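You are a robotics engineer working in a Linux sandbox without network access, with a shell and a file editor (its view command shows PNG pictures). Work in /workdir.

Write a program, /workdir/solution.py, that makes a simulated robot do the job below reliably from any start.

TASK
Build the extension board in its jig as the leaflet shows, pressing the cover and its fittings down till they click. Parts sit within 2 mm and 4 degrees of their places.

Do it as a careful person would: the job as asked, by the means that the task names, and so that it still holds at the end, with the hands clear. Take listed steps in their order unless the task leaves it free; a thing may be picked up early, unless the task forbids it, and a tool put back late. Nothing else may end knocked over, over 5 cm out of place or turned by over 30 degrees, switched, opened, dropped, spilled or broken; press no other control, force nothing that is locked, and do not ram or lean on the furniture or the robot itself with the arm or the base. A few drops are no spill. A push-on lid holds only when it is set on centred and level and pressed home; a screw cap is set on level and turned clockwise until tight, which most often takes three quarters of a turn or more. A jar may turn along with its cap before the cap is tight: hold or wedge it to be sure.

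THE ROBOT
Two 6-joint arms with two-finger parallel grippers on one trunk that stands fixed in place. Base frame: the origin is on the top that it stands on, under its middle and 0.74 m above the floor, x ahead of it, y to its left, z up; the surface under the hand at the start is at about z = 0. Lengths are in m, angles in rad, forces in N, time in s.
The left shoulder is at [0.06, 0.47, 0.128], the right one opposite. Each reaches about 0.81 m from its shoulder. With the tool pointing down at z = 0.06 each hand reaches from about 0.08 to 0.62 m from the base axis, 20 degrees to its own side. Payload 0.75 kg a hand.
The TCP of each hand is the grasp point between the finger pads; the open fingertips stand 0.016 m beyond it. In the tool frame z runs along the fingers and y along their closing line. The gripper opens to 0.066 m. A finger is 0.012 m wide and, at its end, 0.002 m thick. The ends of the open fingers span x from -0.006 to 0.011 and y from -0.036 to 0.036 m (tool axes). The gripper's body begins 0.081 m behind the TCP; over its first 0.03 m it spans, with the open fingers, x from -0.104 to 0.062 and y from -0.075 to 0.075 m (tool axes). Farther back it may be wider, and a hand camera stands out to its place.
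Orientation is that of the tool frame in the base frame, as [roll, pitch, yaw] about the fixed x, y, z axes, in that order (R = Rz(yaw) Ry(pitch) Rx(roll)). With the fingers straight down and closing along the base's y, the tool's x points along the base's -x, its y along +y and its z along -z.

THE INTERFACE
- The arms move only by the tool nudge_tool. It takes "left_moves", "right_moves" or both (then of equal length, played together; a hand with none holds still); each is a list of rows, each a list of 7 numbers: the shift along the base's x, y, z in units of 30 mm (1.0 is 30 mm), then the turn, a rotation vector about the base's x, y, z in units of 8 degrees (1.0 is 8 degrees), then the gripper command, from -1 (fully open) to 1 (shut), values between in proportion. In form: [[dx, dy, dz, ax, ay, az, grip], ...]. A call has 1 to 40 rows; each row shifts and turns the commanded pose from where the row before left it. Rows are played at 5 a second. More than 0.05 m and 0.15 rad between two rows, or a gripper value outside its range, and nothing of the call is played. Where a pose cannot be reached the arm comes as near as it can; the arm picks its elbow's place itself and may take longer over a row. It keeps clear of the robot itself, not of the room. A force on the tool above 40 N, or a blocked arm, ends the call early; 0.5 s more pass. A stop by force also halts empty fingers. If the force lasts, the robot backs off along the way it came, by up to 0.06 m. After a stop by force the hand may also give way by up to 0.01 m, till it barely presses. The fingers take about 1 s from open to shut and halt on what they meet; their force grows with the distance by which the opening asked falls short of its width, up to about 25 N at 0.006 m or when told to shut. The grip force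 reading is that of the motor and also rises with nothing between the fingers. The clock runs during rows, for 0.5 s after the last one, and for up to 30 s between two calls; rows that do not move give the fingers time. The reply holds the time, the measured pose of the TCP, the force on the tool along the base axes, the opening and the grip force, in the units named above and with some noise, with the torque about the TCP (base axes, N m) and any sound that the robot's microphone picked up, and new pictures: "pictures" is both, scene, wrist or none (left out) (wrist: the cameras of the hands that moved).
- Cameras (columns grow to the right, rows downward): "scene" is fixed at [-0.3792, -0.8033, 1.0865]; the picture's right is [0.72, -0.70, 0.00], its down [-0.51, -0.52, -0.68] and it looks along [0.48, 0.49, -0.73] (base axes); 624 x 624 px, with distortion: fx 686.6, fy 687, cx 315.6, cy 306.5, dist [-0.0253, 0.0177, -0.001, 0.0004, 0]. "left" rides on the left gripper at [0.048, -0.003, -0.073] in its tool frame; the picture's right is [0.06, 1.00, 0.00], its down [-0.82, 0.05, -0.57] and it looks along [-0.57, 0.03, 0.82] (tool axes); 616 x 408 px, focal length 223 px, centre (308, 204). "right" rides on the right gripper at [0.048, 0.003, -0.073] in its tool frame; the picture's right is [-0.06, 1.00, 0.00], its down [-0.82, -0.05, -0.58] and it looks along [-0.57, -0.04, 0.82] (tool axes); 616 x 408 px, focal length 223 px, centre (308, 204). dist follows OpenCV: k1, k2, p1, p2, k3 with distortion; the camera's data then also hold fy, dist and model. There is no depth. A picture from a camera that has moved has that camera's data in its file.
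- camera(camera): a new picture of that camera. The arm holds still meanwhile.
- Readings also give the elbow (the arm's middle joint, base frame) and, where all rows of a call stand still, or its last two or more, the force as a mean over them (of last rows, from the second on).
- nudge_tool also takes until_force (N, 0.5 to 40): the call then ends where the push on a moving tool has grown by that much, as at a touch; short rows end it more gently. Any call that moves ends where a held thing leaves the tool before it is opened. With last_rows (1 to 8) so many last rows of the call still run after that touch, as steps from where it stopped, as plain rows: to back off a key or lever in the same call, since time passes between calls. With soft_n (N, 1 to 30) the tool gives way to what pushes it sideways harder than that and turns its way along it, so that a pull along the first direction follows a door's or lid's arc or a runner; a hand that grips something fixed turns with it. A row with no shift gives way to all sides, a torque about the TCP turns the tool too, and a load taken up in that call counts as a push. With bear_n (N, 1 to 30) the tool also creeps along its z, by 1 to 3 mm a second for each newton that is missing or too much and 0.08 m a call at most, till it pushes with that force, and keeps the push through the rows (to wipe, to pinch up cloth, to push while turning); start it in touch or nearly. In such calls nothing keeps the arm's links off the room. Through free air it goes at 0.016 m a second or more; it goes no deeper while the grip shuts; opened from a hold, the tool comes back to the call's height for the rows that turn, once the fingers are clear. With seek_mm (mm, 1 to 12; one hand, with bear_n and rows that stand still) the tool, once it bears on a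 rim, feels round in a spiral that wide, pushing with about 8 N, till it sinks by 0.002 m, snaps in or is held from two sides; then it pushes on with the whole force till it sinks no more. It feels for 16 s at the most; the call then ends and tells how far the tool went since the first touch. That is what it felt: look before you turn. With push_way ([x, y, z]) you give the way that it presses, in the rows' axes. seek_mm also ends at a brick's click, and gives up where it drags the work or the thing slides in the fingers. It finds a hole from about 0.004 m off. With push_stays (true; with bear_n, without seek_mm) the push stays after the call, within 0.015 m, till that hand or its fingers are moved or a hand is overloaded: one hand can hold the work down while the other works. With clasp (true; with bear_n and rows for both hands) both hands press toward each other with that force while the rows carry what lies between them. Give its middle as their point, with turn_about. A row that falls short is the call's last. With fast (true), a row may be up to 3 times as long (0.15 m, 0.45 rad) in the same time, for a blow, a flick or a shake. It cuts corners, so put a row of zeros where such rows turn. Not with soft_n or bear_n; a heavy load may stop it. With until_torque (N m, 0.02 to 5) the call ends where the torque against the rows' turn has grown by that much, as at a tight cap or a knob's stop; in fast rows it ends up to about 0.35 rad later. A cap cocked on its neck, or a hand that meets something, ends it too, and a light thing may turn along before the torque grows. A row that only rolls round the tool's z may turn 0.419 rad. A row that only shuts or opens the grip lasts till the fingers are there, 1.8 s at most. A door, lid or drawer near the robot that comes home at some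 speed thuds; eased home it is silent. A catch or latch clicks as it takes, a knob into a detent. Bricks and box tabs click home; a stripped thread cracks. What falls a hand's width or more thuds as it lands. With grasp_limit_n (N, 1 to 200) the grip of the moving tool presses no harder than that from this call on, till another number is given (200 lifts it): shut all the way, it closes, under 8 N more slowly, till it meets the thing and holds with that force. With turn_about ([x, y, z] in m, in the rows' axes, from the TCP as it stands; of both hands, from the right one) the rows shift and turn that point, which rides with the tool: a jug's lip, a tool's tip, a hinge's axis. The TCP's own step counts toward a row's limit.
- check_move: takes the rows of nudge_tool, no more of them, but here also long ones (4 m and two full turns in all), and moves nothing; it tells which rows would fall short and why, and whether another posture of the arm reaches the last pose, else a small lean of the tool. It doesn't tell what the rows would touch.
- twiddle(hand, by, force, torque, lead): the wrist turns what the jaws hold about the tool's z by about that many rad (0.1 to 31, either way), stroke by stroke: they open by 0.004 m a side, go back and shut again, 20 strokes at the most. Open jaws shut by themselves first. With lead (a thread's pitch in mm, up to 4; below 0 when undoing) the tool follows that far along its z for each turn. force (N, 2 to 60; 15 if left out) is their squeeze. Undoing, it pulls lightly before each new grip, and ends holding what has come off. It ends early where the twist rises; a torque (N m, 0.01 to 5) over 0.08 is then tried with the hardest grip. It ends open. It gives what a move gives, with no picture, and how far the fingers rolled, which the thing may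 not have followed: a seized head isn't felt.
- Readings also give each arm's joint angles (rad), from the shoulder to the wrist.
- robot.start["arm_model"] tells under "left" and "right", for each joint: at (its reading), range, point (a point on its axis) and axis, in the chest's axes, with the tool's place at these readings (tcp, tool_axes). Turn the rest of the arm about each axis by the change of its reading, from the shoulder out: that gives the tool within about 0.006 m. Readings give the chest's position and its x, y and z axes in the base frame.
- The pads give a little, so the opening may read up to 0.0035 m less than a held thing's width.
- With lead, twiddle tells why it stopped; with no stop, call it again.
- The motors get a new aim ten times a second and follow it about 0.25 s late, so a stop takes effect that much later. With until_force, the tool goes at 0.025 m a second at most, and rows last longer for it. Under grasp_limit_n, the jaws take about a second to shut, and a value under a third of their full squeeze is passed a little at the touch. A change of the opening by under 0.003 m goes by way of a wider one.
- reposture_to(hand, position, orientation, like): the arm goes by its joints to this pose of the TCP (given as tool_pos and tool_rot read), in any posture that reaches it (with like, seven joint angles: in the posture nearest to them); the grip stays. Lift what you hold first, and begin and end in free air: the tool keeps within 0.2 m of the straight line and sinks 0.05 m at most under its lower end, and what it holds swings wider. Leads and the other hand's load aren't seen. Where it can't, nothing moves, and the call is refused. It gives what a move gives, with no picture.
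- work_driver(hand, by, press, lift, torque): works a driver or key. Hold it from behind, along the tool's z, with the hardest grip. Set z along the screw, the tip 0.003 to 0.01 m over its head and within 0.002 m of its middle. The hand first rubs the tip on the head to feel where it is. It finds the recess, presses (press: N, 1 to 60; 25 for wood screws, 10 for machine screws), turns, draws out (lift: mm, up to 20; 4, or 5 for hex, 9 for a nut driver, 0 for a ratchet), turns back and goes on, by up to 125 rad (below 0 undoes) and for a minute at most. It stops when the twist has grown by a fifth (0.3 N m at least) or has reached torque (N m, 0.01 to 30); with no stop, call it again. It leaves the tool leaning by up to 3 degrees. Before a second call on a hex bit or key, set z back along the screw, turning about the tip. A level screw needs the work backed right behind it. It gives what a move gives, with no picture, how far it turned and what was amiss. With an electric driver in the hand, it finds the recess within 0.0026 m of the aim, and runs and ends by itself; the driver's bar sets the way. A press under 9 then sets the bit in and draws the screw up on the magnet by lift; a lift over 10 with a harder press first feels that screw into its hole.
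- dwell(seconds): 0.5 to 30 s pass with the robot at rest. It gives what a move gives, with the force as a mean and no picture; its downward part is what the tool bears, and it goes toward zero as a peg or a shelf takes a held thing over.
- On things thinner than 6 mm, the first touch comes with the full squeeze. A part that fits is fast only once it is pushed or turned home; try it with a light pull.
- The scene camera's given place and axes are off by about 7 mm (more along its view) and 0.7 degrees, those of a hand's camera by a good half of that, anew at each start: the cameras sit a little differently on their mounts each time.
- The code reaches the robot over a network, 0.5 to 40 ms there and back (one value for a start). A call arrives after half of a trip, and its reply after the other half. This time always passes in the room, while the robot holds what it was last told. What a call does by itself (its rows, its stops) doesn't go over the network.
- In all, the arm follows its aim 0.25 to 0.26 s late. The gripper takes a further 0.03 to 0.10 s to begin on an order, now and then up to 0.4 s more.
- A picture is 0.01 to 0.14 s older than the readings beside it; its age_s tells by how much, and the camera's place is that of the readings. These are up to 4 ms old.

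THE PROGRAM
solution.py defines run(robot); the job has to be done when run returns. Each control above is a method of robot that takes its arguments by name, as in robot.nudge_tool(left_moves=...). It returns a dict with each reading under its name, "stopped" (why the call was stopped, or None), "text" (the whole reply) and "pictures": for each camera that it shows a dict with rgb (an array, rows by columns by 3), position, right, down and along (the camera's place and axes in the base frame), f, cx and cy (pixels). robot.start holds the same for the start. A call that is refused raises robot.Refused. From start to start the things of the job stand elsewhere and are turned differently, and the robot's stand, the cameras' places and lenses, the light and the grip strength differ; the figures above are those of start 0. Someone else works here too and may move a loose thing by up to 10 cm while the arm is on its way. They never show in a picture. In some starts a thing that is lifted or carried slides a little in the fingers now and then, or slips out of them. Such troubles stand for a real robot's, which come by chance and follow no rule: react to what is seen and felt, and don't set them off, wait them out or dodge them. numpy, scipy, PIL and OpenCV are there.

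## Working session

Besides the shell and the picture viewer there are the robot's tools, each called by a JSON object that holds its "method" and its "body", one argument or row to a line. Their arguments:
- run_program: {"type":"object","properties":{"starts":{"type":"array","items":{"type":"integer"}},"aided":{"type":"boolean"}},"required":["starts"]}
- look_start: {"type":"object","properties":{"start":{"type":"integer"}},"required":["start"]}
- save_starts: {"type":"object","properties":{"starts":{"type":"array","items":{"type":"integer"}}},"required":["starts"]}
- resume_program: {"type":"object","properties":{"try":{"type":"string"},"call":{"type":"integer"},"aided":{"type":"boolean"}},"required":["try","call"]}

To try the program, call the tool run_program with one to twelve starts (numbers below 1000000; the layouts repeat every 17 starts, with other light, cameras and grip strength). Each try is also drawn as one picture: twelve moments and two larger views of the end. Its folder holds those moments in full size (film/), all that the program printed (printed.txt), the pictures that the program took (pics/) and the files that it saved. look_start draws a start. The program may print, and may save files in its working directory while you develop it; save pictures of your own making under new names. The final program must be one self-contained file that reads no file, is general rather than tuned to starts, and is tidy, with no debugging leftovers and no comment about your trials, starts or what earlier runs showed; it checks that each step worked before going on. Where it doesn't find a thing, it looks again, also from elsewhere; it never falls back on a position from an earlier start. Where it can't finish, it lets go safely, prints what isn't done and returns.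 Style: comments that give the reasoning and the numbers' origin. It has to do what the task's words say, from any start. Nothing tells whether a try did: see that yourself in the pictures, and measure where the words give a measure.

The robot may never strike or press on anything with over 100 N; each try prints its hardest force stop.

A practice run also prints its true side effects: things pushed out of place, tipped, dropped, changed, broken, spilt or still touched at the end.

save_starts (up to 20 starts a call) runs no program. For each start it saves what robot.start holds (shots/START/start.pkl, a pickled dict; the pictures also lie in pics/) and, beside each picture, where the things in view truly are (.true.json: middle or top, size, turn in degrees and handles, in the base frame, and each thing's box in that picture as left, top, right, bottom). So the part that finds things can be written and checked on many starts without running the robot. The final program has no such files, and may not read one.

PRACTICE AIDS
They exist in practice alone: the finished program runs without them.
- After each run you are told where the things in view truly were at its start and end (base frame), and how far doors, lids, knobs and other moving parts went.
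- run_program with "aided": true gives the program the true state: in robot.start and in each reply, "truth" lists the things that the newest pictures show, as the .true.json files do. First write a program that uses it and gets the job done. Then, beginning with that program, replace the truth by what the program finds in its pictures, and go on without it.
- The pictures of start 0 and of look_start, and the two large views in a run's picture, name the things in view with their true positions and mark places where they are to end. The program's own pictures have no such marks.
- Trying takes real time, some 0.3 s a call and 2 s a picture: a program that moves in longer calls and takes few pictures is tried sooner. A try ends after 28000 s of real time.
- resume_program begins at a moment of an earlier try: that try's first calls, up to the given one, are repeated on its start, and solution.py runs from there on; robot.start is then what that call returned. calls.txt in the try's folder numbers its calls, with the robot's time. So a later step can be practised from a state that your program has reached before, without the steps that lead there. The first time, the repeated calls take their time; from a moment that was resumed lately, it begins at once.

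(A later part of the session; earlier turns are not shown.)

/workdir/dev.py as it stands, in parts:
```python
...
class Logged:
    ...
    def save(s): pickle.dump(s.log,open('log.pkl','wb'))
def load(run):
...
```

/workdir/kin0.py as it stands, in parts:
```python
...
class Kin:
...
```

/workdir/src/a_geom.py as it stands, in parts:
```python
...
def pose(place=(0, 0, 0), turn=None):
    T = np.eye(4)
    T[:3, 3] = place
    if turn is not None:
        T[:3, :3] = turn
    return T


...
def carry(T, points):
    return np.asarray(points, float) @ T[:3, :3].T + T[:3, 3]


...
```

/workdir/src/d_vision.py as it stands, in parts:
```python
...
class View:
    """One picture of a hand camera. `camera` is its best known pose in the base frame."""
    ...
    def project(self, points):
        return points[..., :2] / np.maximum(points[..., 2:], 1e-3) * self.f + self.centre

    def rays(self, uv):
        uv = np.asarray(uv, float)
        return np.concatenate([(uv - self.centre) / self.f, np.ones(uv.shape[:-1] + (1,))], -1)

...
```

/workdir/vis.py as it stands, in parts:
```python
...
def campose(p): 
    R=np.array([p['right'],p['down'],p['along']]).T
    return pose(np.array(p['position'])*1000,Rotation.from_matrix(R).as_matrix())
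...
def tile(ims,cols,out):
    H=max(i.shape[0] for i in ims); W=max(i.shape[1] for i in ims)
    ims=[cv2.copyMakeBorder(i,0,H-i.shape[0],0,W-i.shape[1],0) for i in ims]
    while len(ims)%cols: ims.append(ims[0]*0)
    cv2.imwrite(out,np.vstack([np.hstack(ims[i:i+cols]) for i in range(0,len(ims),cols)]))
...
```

View /workdir/v/b.png

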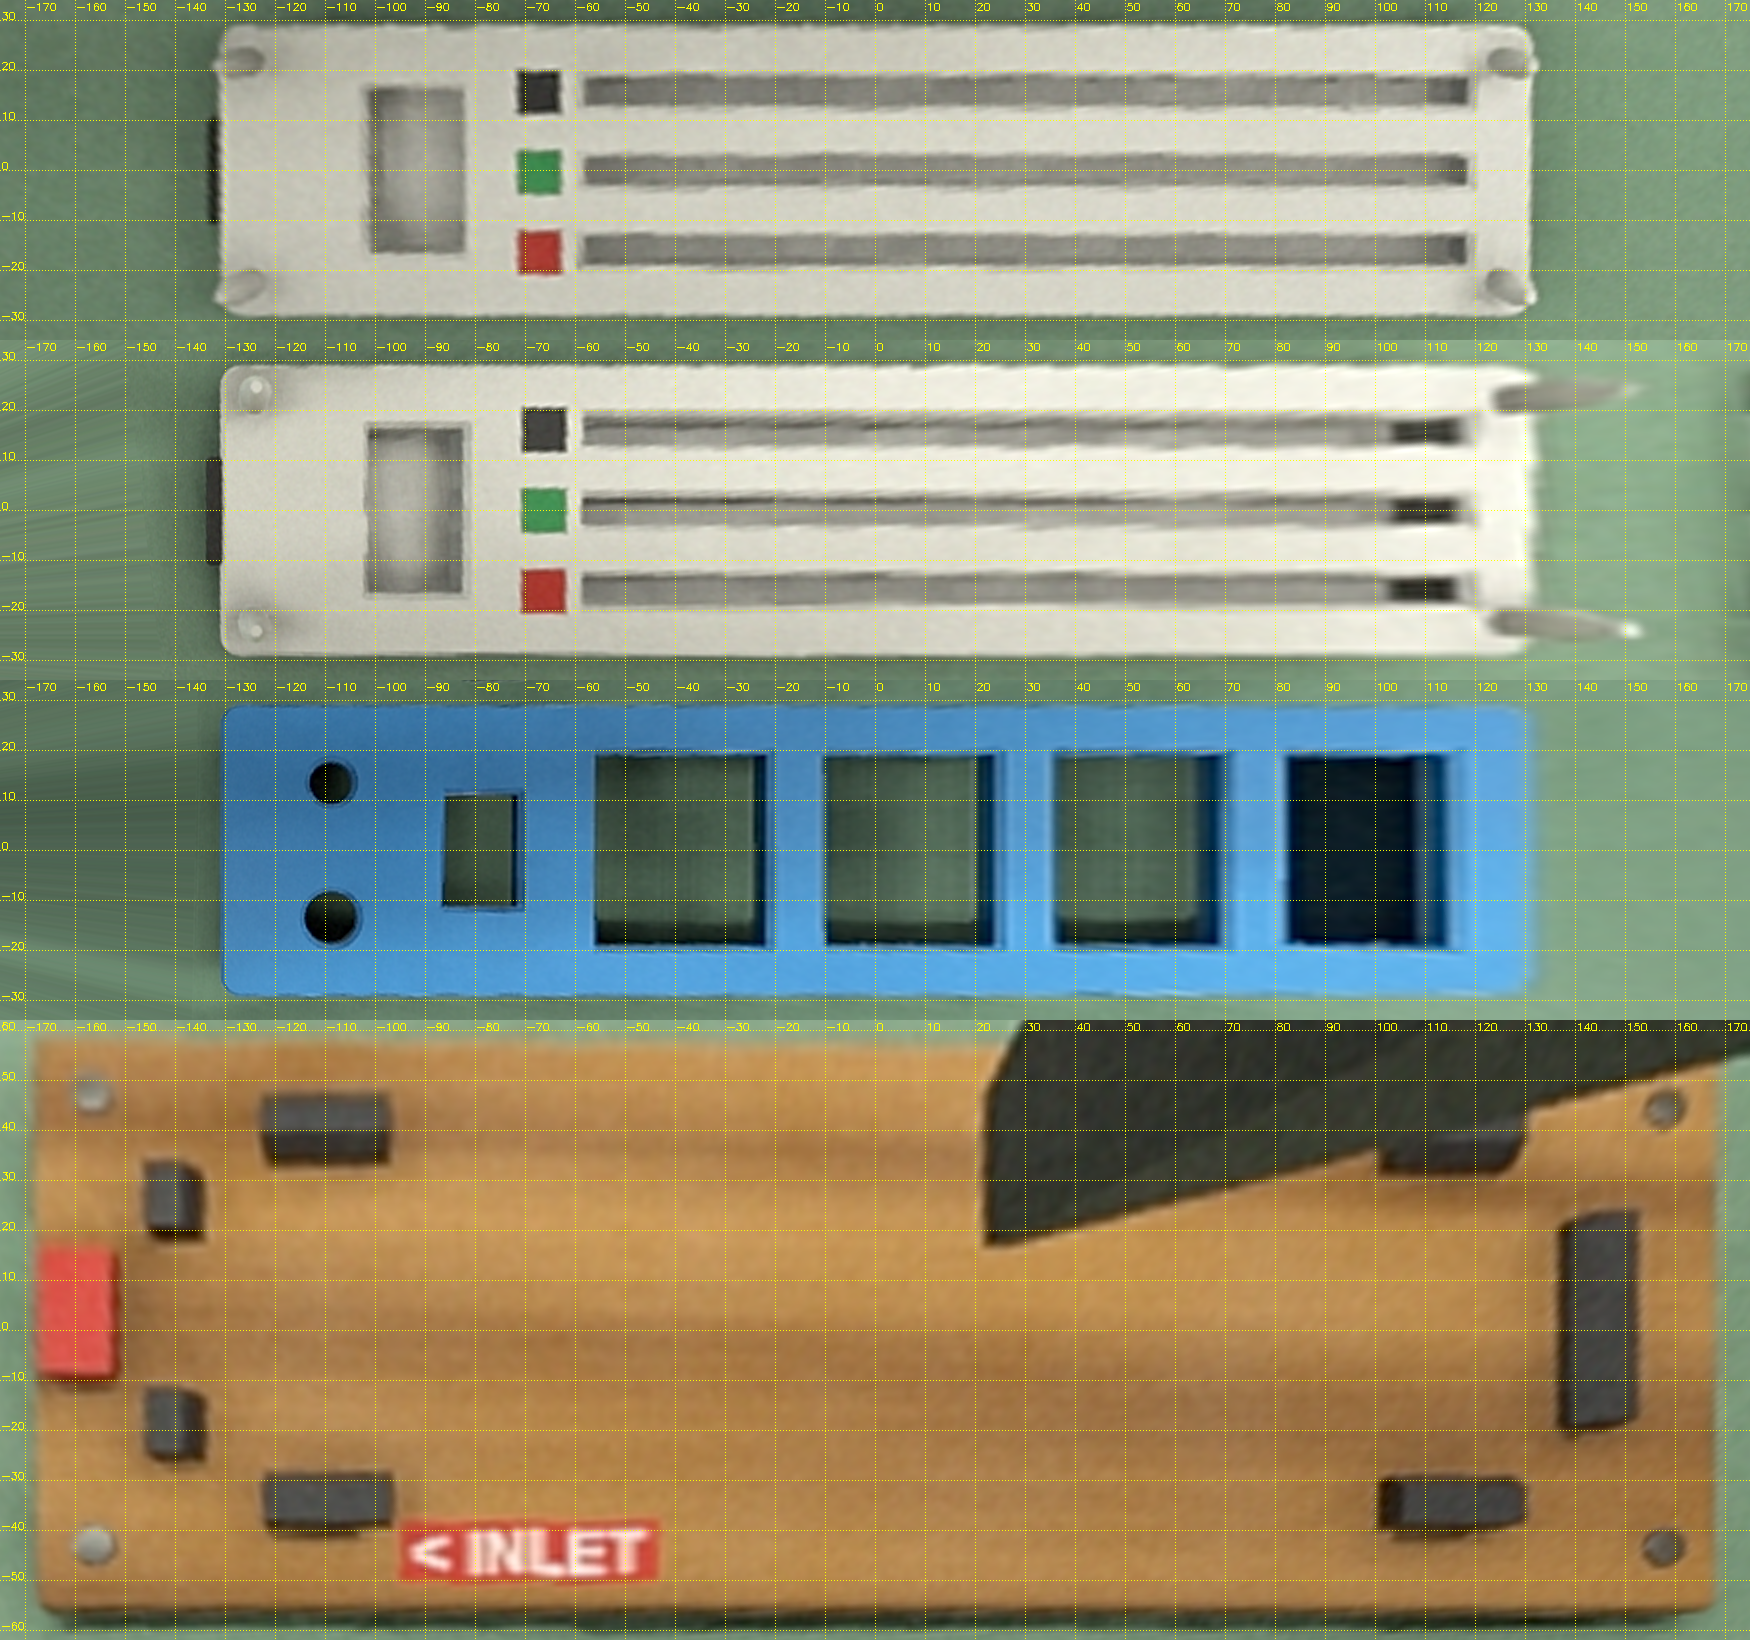

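```bash
cd /workdir; cat > solution.py <<'EOF'
import numpy as np, pickle, os, sys, time
sys.path.insert(0,'/workdir')
from kin0 import *
from dev import Logged
def run(robot):
    robot=Logged(robot); rng=np.random.default_rng(int(robot.start['left_tool_pos'][0]*1e4))
    H=['left','right']; K={h:Kin(robot.start,h) for h in H}
    tr={t['name']:t for t in robot.start['truth']}
    s=tr['small parts stand']['centre']; jig=np.array([s[0]-.105,s[1]-.37,0])
    def P(p,yaw,tilt=0,roll=0):
        T=np.eye(4);T[:3,:3]=(Rot.from_euler('ZYX',[yaw,tilt,roll],degrees=True)*Rot.from_euler('xyz',[np.pi,0,np.pi])).as_matrix();T[:3,3]=p;return T
    def go(h,T,pic=True,g=-1):
        sg=-1 if h=='left' else 1
        w=T[:3,3]-0.2*T[:3,2]-[.06,-sg*.47,.128]
        if np.linalg.norm(w)>.595: return False
        a=np.arctan2(T[1,3]-0.47*(-sg),T[0,3]-.06); yaw=np.arctan2(-T[1,0],-T[0,0])
        q6=(sg*(a-yaw)+np.pi)%(2*np.pi)-np.pi
        if abs(q6)>2.8: return False
        robot.note=('abs',T)
        try: r=robot.reposture_to(hand=h,position=list(T[:3,3]),orientation=list(Rot.from_matrix(T[:3,:3]).as_euler('xyz')),like=[sg*a,0.3,0,1.3,0,1.4,q6])
        except robot.Refused as e:
            print('refused',T[:3,3],e); return False
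        robot.note=('pic',T)
        if pic: robot.nudge_tool(**{h+'_moves':[[0]*6+[g]]*2},pictures='wrist')
        return True
    try:
        go('right',P([0.3,-0.4,0.2],0),False); go('left',P([0.3,0.4,0.2],0),False)
        for h,sy in (('left',1),('right',-1)):
            go(h,P([0.42,sy*.36,0.25],0,-25),False)
            for g in (-1,-.5,0,.4,.7,1,-1):
                robot.note=('finger',g)
                robot.nudge_tool(**{h+'_moves':[[0]*6+[g]]*5},pictures='wrist')
            n=0
            while n<22:
                yaw=rng.choice([-90,90,-90,90,0,rng.uniform(-180,180)])+rng.normal()*5
                p=jig+[rng.uniform(-.04,.03),rng.uniform(-.13,.13),rng.uniform(.085,.17)]
                n+=go(h,P(p,yaw,rng.uniform(-10,15),rng.normal()*3))
            T=P(jig+[0,sy*.06,.09],sy*90)
            go(h,T)
            for ax in range(3):
                for d in (3,3,-3,-3,-3,-3,3,3):
                    row=[0]*6+[-1]; row[ax]=d/30; T=T.copy(); T[ax,3]+=d/1000; robot.note=('step',T)
                    robot.nudge_tool(**{h+'_moves':[row,[0]*6+[-1]]},pictures='wrist')
            c=np.array(tr['white lower shell' if h=='left' else 'strip stand']['centre'])
            n=0
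            while n<10:
                n+=go(h,P(c+[rng.uniform(-.05,.05),rng.uniform(-.07,.07),rng.uniform(.08,.17)],rng.uniform(-180,180),rng.uniform(-5,15),rng.normal()*3))
            go(h,P([0.3,sy*0.4,0.2],0),False)
        # one hand looks at the other
        for yaw in (0,90,-90,45):
            go('left',P([jig[0],0.12,0.2],yaw),False)
            if yaw==0: go('right',P([jig[0],-0.06,0.22],90,-55),False)
            robot.note=('other',)
            robot.nudge_tool(right_moves=[[0]*6+[-1]]*2,pictures='both')
    finally:
        robot.save()
EOF
```

```text
(no output)
```

{"method": "run_program", "body": {
  "starts": [0,2,7],
  "aided": true
}}

```text
start 0: the program ran to its end; ended at 304 s after 209 calls; force stops 0; side effects: none; picture: runs/006_start0/film.png
truly, at the start (base frame, m): white lower shell middle [0.281, 0.282, 0.011], turned -90.0 degrees; red contact strip middle [0.29, -0.361, 0.017], turned -87.0 degrees; green contact strip middle [0.323, -0.359, 0.017], turned -87.0 degrees; black contact strip middle [0.214, -0.405, 0.012], turned -87.0 degrees; terminal block middle [0.113, 0.043, 0.01], turned 57.0 degrees; blue cover middle [0.371, -0.031, 0.014], turned 99.0 degrees; socket insert middle [0.413, -0.527, 0.01], turned 1.0 degrees; socket insert middle [0.033, -0.188, 0.01], turned 9.0 degrees; socket insert middle [0.436, -0.344, 0.01], turned -104.0 degrees; socket insert middle [0.568, -0.358, 0.01], turned -127.0 degrees; switch module middle [0.214, 0.3, 0.011], turned -31.0 degrees; fuse holder middle [0.408, 0.237, 0.011], turned 43.0 degrees; pilot lens middle [0.401, 0.491, 0.01], turned -99.0 degrees; strip stand middle [0.29, -0.361, 0.006], turned -87.0 degrees; leaflet middle [0.565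, -0.043, 0.133], turned -90.0 degrees; small parts stand middle [0.355, 0.345, 0.007], turned -90.0 degrees
truly, at the end (base frame, m): white lower shell middle [0.281, 0.282, 0.011], turned -90.0 degrees; red contact strip middle [0.29, -0.361, 0.017], turned -87.0 degrees; green contact strip middle [0.323, -0.359, 0.017], turned -87.0 degrees; black contact strip middle [0.214, -0.405, 0.012], turned -87.0 degrees; terminal block middle [0.113, 0.043, 0.01], turned 57.0 degrees; blue cover middle [0.371, -0.031, 0.014], turned 99.0 degrees; socket insert middle [0.413, -0.527, 0.01], turned 1.0 degrees; socket insert middle [0.033, -0.188, 0.01], turned 9.0 degrees; socket insert middle [0.436, -0.344, 0.01], turned -104.0 degrees; socket insert middle [0.568, -0.358, 0.01], turned -127.0 degrees; switch module middle [0.214, 0.3, 0.011], turned -31.0 degrees; fuse holder middle [0.408, 0.237, 0.011], turned 43.0 degrees; pilot lens middle [0.401, 0.491, 0.01], turned -99.0 degrees; small parts stand middle [0.355, 0.345, 0.007], turned -90.0 degrees; leaflet middle [0.565, -0.043, 0.133], turned -90.0 degrees; strip stand middle [0.29, -0.361, 0.006], turned -87.0 degrees

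start 2: the program ran to its end; ended at 297 s after 209 calls; force stops 0; side effects: none; picture: runs/006_start2/film.png
truly, at the start (base frame, m): white lower shell middle [0.222, 0.299, 0.011], turned -101.0 degrees; red contact strip middle [0.371, -0.49, 0.012], turned -21.0 degrees; green contact strip middle [0.363, -0.275, 0.017], turned -90.0 degrees; black contact strip middle [0.085, -0.266, 0.012], turned 75.0 degrees; terminal block middle [0.201, 0.082, 0.01], turned 115.0 degrees; blue cover middle [0.435, -0.025, 0.014], turned -96.0 degrees; socket insert middle [0.094, -0.072, 0.01], turned 169.0 degrees; socket insert middle [0.425, -0.224, 0.01], turned 89.0 degrees; socket insert middle [0.61, -0.306, 0.01], turned 98.0 degrees; socket insert middle [0.555, -0.24, 0.01], turned -107.0 degrees; switch module middle [0.512, 0.389, 0.011], turned 26.0 degrees; fuse holder middle [0.365, 0.176, 0.011], turned 136.0 degrees; pilot lens middle [0.343, 0.264, 0.01], turned 51.0 degrees; strip stand middle [0.33, -0.275, 0.006], turned -90.0 degrees; leaflet middle [0.617, 0.042, 0.133], turned -89.0 degrees; small parts stand middle [0.405, 0.395, 0.007], turned -90.0 degrees
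truly, at the end (base frame, m): white lower shell middle [0.222, 0.299, 0.011], turned -101.0 degrees; red contact strip middle [0.371, -0.49, 0.012], turned -21.0 degrees; green contact strip middle [0.363, -0.275, 0.017], turned -90.0 degrees; black contact strip middle [0.085, -0.266, 0.012], turned 75.0 degrees; terminal block middle [0.201, 0.082, 0.01], turned 115.0 degrees; blue cover middle [0.435, -0.025, 0.014], turned -96.0 degrees; socket insert middle [0.094, -0.072, 0.01], turned 169.0 degrees; socket insert middle [0.61, -0.306, 0.01], turned 98.0 degrees; socket insert middle [0.555, -0.24, 0.01], turned -107.0 degrees; switch module middle [0.512, 0.389, 0.011], turned 26.0 degrees; fuse holder middle [0.365, 0.176, 0.011], turned 136.0 degrees; pilot lens middle [0.343, 0.264, 0.01], turned 51.0 degrees; strip stand middle [0.33, -0.275, 0.006], turned -90.0 degrees; leaflet middle [0.617, 0.042, 0.133], turned -89.0 degrees; small parts stand middle [0.405, 0.395, 0.007], turned -90.0 degrees

start 7: the program ran to its end; ended at 290 s after 207 calls; force stops 0; side effects: none; picture: runs/006_start7/film.png
truly, at the start (base frame, m): white lower shell middle [0.207, 0.357, 0.011], turned -86.0 degrees; red contact strip middle [0.23, -0.275, 0.017], turned -90.0 degrees; green contact strip middle [0.336, -0.508, 0.012], turned 171.0 degrees; black contact strip middle [0.115, -0.191, 0.012], turned -162.0 degrees; terminal block middle [0.094, 0.352, 0.01], turned -64.0 degrees; blue cover middle [0.303, 0.077, 0.014], turned -84.0 degrees; socket insert middle [0.528, -0.289, 0.01], turned 16.0 degrees; socket insert middle [0.056, -0.321, 0.01], turned -70.0 degrees; socket insert middle [0.32, -0.111, 0.01], turned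 174.0 degrees; socket insert middle [0.268, -0.414, 0.01], turned -95.0 degrees; switch module middle [0.398, 0.431, 0.011], turned 64.0 degrees; fuse holder middle [0.372, 0.257, 0.011], turned 136.0 degrees; pilot lens middle [0.119, 0.173, 0.01], turned 45.0 degrees; leaflet middle [0.512, 0.025, 0.133], turned -88.0 degrees; strip stand middle [0.23, -0.275, 0.006], turned -90.0 degrees; small parts stand middle [0.305, 0.395, 0.007], turned -90.0 degrees
truly, at the end (base frame, m): white lower shell middle [0.207, 0.357, 0.011], turned -86.0 degrees; red contact strip middle [0.23, -0.275, 0.017], turned -90.0 degrees; green contact strip middle [0.336, -0.508, 0.012], turned 171.0 degrees; black contact strip middle [0.115, -0.191, 0.012], turned -162.0 degrees; terminal block middle [0.094, 0.352, 0.01], turned -64.0 degrees; blue cover middle [0.303, 0.077, 0.014], turned -84.0 degrees; socket insert middle [0.528, -0.289, 0.01], turned 16.0 degrees; socket insert middle [0.056, -0.321, 0.01], turned -70.0 degrees; socket insert middle [0.32, -0.111, 0.01], turned 174.0 degrees; socket insert middle [0.268, -0.414, 0.01], turned -95.0 degrees; switch module middle [0.398, 0.431, 0.011], turned 64.0 degrees; fuse holder middle [0.372, 0.257, 0.011], turned 136.0 degrees; pilot lens middle [0.119, 0.173, 0.01], turned 45.0 degrees; strip stand middle [0.23, -0.275, 0.006], turned -90.0 degrees; leaflet middle [0.512, 0.025, 0.133], turned -88.0 degrees; small parts stand middle [0.305, 0.395, 0.007], turned -90.0 degrees
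```

```bash
cd /workdir; cat > t3.py <<'EOF'
from vis import *
L=dev.load('006_start2')
ims=[]
for n,k,r,note in L:
    if note and note[0]=='finger':
        h='left' if 'left_moves' in k else 'right'
        print(h,note[1],r[h+'_finger_gap'],r[h+'_grasp_force'],end='; ')
        if h=='left' and note[1] in(-1,0,1) and len(ims)<3: ims.append(r['pictures'][h]['rgb'])
for n,k,r,note in L:
    if note and note[0]=='other' and 'pictures' in r and r['pictures']: ims.append(r['pictures']['right']['rgb'])
tile([(255*(i[...,::-1]/255)**.55).astype(np.uint8) for i in ims[:6]],3,'v/a.png')
for s in range(17):
    import pickle
    st=pickle.load(open(f'shots/{s}/start.pkl','rb'))
    if s<6:
      for h in ['left','right']:
        T=pose(np.array(st[h+'_tool_pos'])*1000,Rotation.from_euler('xyz',st[h+'_tool_rot']).as_matrix()); C=inv(T)@campose(st['pictures'][h]); p=st['pictures'][h]
        print(s,h,C[:3,3],Rotation.from_matrix(C[:3,:3]).as_euler('ZXY',degrees=True),p['f'],p['cx'],p['rgb'].shape,[k for k in p if k in('dist','fy')])
EOF
python3 t3.py
```

```text
left -1 0.066 0.1; left -0.5 0.0499 0.1; left 0 0.033 0.0; left 0.4 0.02 0.2; left 0.7 0.0099 0.1; left 1 0.0 26.2; left -1 0.066 0.1; right -1 0.066 0.1; right -0.5 0.0499 0.1; right 0 0.033 0.1; right 0.4 0.02 0.0; right 0.7 0.0099 0.1; right 1 0.0 25.5; right -1 0.0655 0.0; 0 left [ 48.21  -2.98 -73.9 ] [ 86.46 -35.21  -0.01] 223.1 308.0 (408, 616, 3) []
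0 right [ 47.8    3.28 -72.34] [ 93.36 -35.26  -0.04] 223.1 308.0 (408, 616, 3) []
1 left [ 46.28  -3.49 -72.64] [ 86.59 -35.09  -0.03] 223.1 308.0 (408, 616, 3) []
1 right [ 48.     2.82 -72.57] [ 93.57 -35.14  -0.04] 223.1 308.0 (408, 616, 3) []
2 left [ 48.29  -3.16 -74.14] [ 86.49 -35.12   0.01] 223.1 308.0 (408, 616, 3) []
2 right [ 47.73   3.37 -72.4 ] [ 93.4  -35.14  -0.03] 223.1 308.0 (408, 616, 3) []
3 left [ 48.08  -2.59 -73.77] [ 86.57 -35.06   0.  ] 223.1 308.0 (408, 616, 3) []
3 right [ 47.65   3.03 -72.59] [ 93.39 -35.09   0.04] 223.1 308.0 (408, 616, 3) []
4 left [ 47.3   -2.65 -73.81] [ 86.47 -35.18  -0.1 ] 223.1 308.0 (408, 616, 3) []
4 right [ 48.02   2.64 -72.57] [ 93.34 -35.13  -0.1 ] 223.1 308.0 (408, 616, 3) []
5 left [ 48.39  -2.86 -73.69] [ 86.58 -35.06   0.02] 223.1 308.0 (408, 616, 3) []
5 right [ 48.06   3.18 -72.48] [ 93.56 -35.1    0.04] 223.1 308.0 (408, 616, 3) []
```

View /workdir/v/a.png

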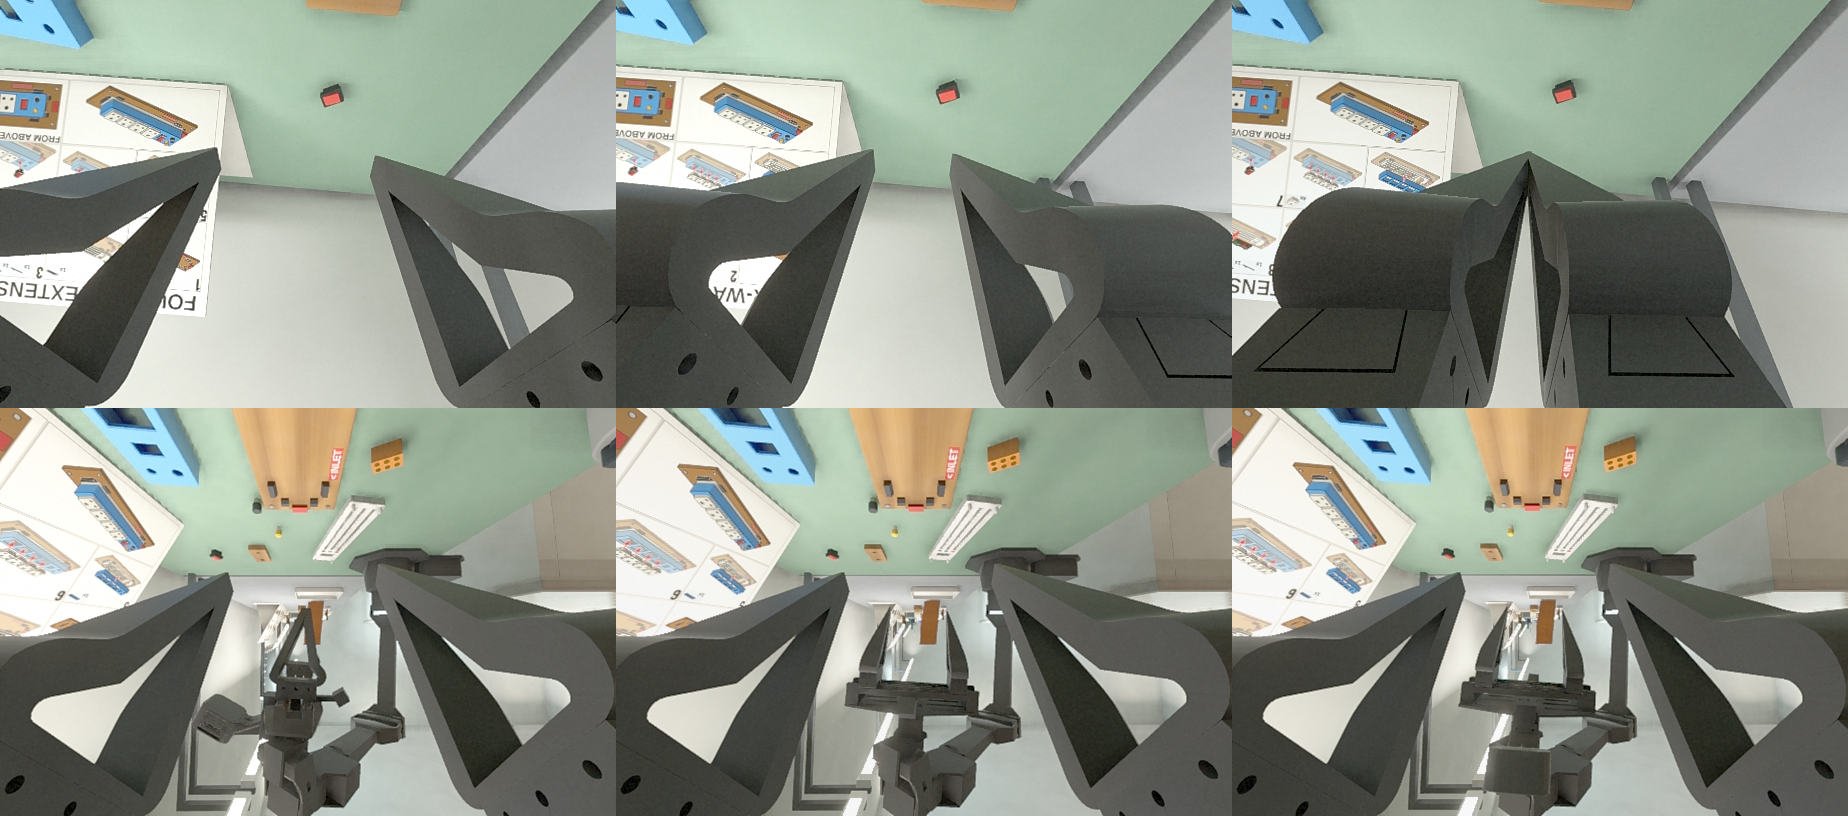

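```bash
cd /workdir; cat > t3.py <<'EOF'
from vis import *
L=dev.load('006_start0')
ims=[]
for n,k,r,note in L:
    if note and note[0]=='finger' and 'right_moves' in k: ims.append(r['pictures']['right']['rgb'])
def z(im,x0,y0,x1,y1,k):
    c=cv2.resize((255*(im[y0:y1,x0:x1,::-1]/255)**.45).astype(np.uint8),None,fx=k,fy=k,interpolation=cv2.INTER_CUBIC)
    for x in range((x0//20+1)*20,x1,20): c[::6,int((x-x0+.5)*k)]=(0,255,255); cv2.putText(c,str(x),(int((x-x0+.5)*k),10),0,.35,(0,0,255))
    for y in range((y0//20+1)*20,y1,20): c[int((y-y0+.5)*k),::6]=(0,255,255); cv2.putText(c,str(y),(0,int((y-y0+.5)*k)),0,.35,(0,0,255))
    return c
tile([z(ims[i],0,130,616,408,2.6) for i in (0,2)],1,'v/a.png')
L=dev.load('006_start2')
o=[r['pictures']['right']['rgb'] for n,k,r,note in L if note and note[0]=='other' and r.get('pictures')]
tile([z(i,185,180,405,360,3.6)[::-1,::-1] for i in o[:2]],2,'v/b.png')
cv2.imwrite('v/a.png',np.vstack([cv2.imread('v/a.png')[:,:1584],cv2.imread('v/b.png')]))
EOF
python3 t3.py
```

```text
(no output)
```

View /workdir/v/a.png

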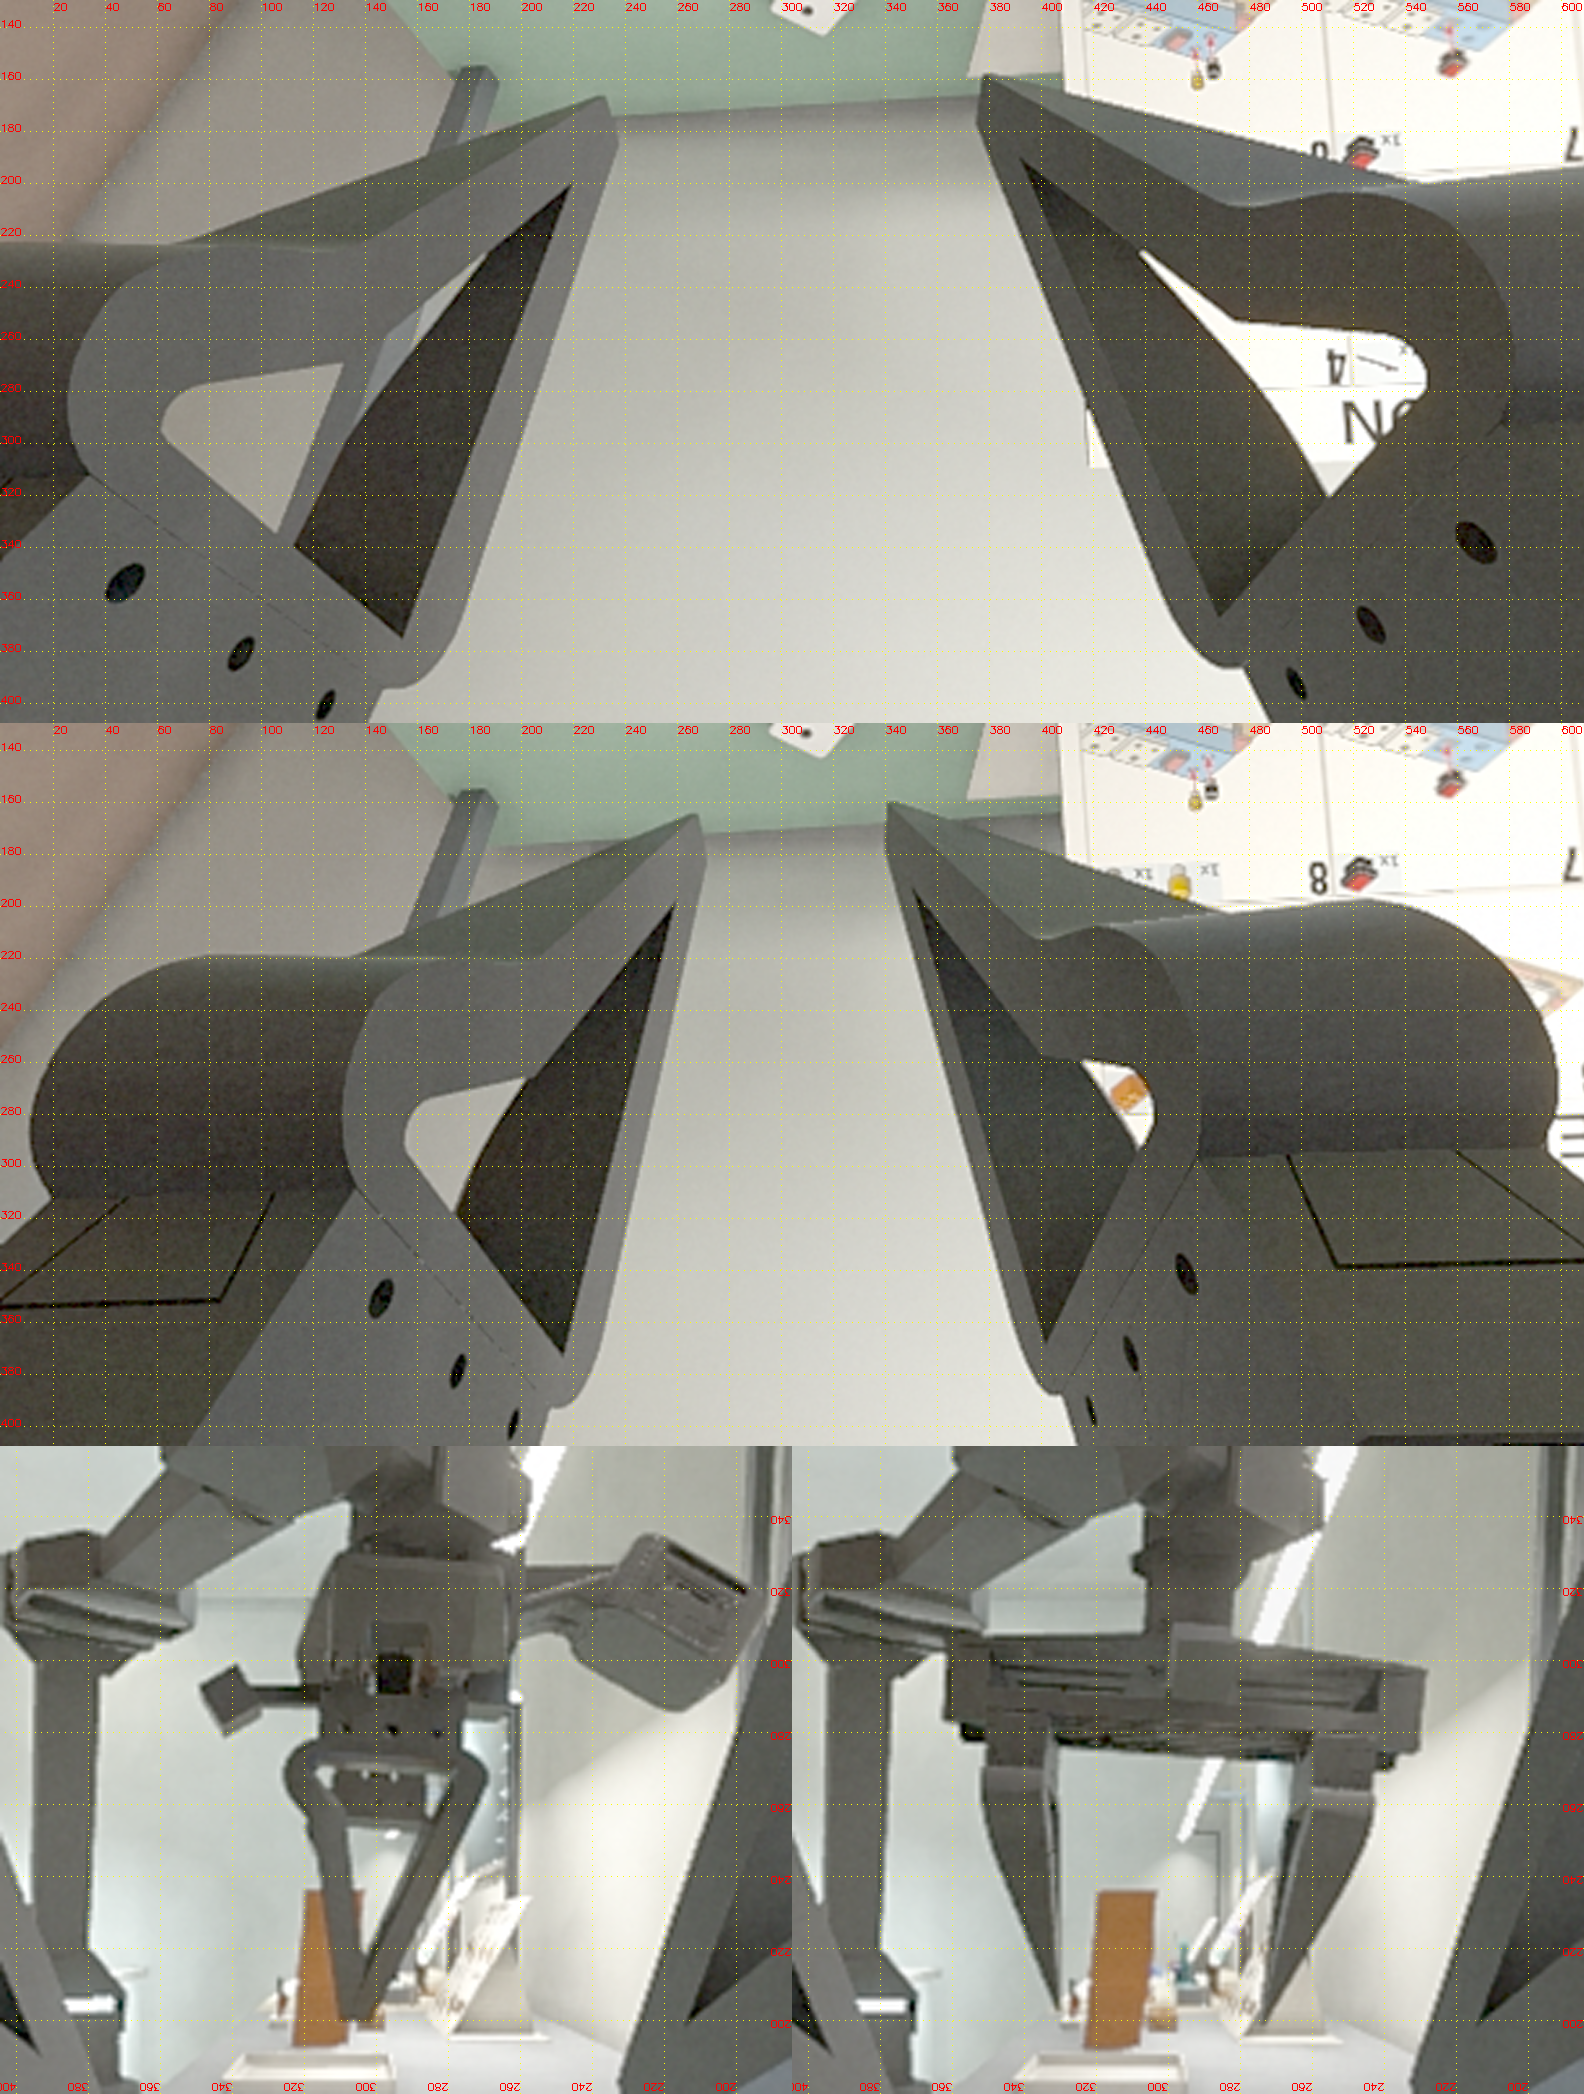

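```bash
cd /workdir; cat > t3.py <<'EOF'
from vis import *
L=dev.load('006_start0')
st=L[0][2]; h='right'
T=pose(np.array(st[h+'_tool_pos'])*1000,Rotation.from_euler('xyz',st[h+'_tool_rot']).as_matrix()); C=inv(T)@campose(st['pictures'][h])
v=View(st['pictures'][h],C)
pairs={'tip+':[(232,166.5),(378,158),(267.5,164.5),(341,160)],'tip-':[(237,185),(375.5,177),(271,183),(340.5,179)],'apex':[(218.5,200.5),(392,190),(258.5,198.5),(352,194.5)],'base':[(154.5,374.5),(468.5,366.5),(216.5,372.5),(402,368.5)],'hole':[(47.5,353.5),(567,338),(146,350.5),(456,341.5)]}
from scipy.optimize import least_squares
for k,uv in pairs.items():
    def res(p): return (v.project(carry(inv(C),[[p[0],p[1]+y+np.sign(y)*p[3],p[2]] for y in (-33,33,-16.5,16.5)]))-uv).ravel()
    r=least_squares(res,[0,0,0,0]); print(k,r.x,r.fun)
C[:3,3]+=[0,0.5,-4.3]
def on(uv,y):
    d=C[:3,:3]@v.rays(uv); return C[:3,3]+d*(y-C[1,3])/d[1]
for n,uv,y in [('tip+',(232,166.5),-33),('tip-',(237,185),-33),('back',(176,368),-33),('backR',(449,360),33),('back2',(150,394),-33),('knee',(135,225),-33),('kneeR',(474,209),33),('top',(90,223),-33),('round',(26,285),-33),('topR',(525,204),33),('body',(142,405),-33)]: print(n,on(uv,y))
a,b=on((232,166.5),-33),on((135,225),-33); n=np.cross(b-a,[0,1,0])
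for uv in [(228.5,166.5),(200,177),(150,194),(68,224),(381,158),(460,179),(545,199)]:
    d=C[:3,:3]@v.rays(uv); print(uv,C[:3,3]+d*((a-C[:3,3])@n)/(d@n))
EOF
python3 t3.py
```

```text
tip+ [ 4.77 -0.86 21.21  0.23] [-0.08 -0.3  -0.05  0.26  0.05 -0.24  0.08  0.27]
tip- [-4.74 -0.82 20.79  0.12] [ 0.01 -0.46  0.05  0.42 -0.04 -0.2  -0.02  0.22]
apex [-2.44 -0.97  4.38  2.76] [ 0.38 -0.39  0.45  1.59 -0.41 -0.31 -0.42 -0.91]
base [-20.14  -0.67 -50.33   7.34] [ 0.11 -0.58  0.12  0.51 -0.12  0.06 -0.12 -0.02]
hole [  9.35  -0.65 -56.61   7.99] [ 0.23 -1.03  0.25  1.05 -0.27 -0.56 -0.22  0.43]
tip+ [  5.31 -33.    15.42]
tip- [ -4.28 -33.    15.23]
back [-16.04 -33.   -54.81]
backR [-13.49  33.   -55.34]
back2 [-10.22 -33.   -61.4 ]
knee [ 20.18 -33.   -42.15]
kneeR [ 21.43  33.   -43.57]
top [ 26.36 -33.   -48.82]
round [ 25.38 -33.   -59.68]
topR [ 28.02  33.   -51.25]
body [ -9.23 -33.   -63.39]
(228.5, 166.5) [  5.19 -34.77  15.88]
(200, 177) [  9.85 -39.13  -2.17]
(150, 194) [ 14.71 -45.03 -20.97]
(68, 224) [ 19.65 -49.42 -40.09]
(381, 158) [ 5.06 34.06 16.39]
(460, 179) [ 14.88  44.58 -21.64]
(545, 199) [ 19.27  50.94 -38.66]
```

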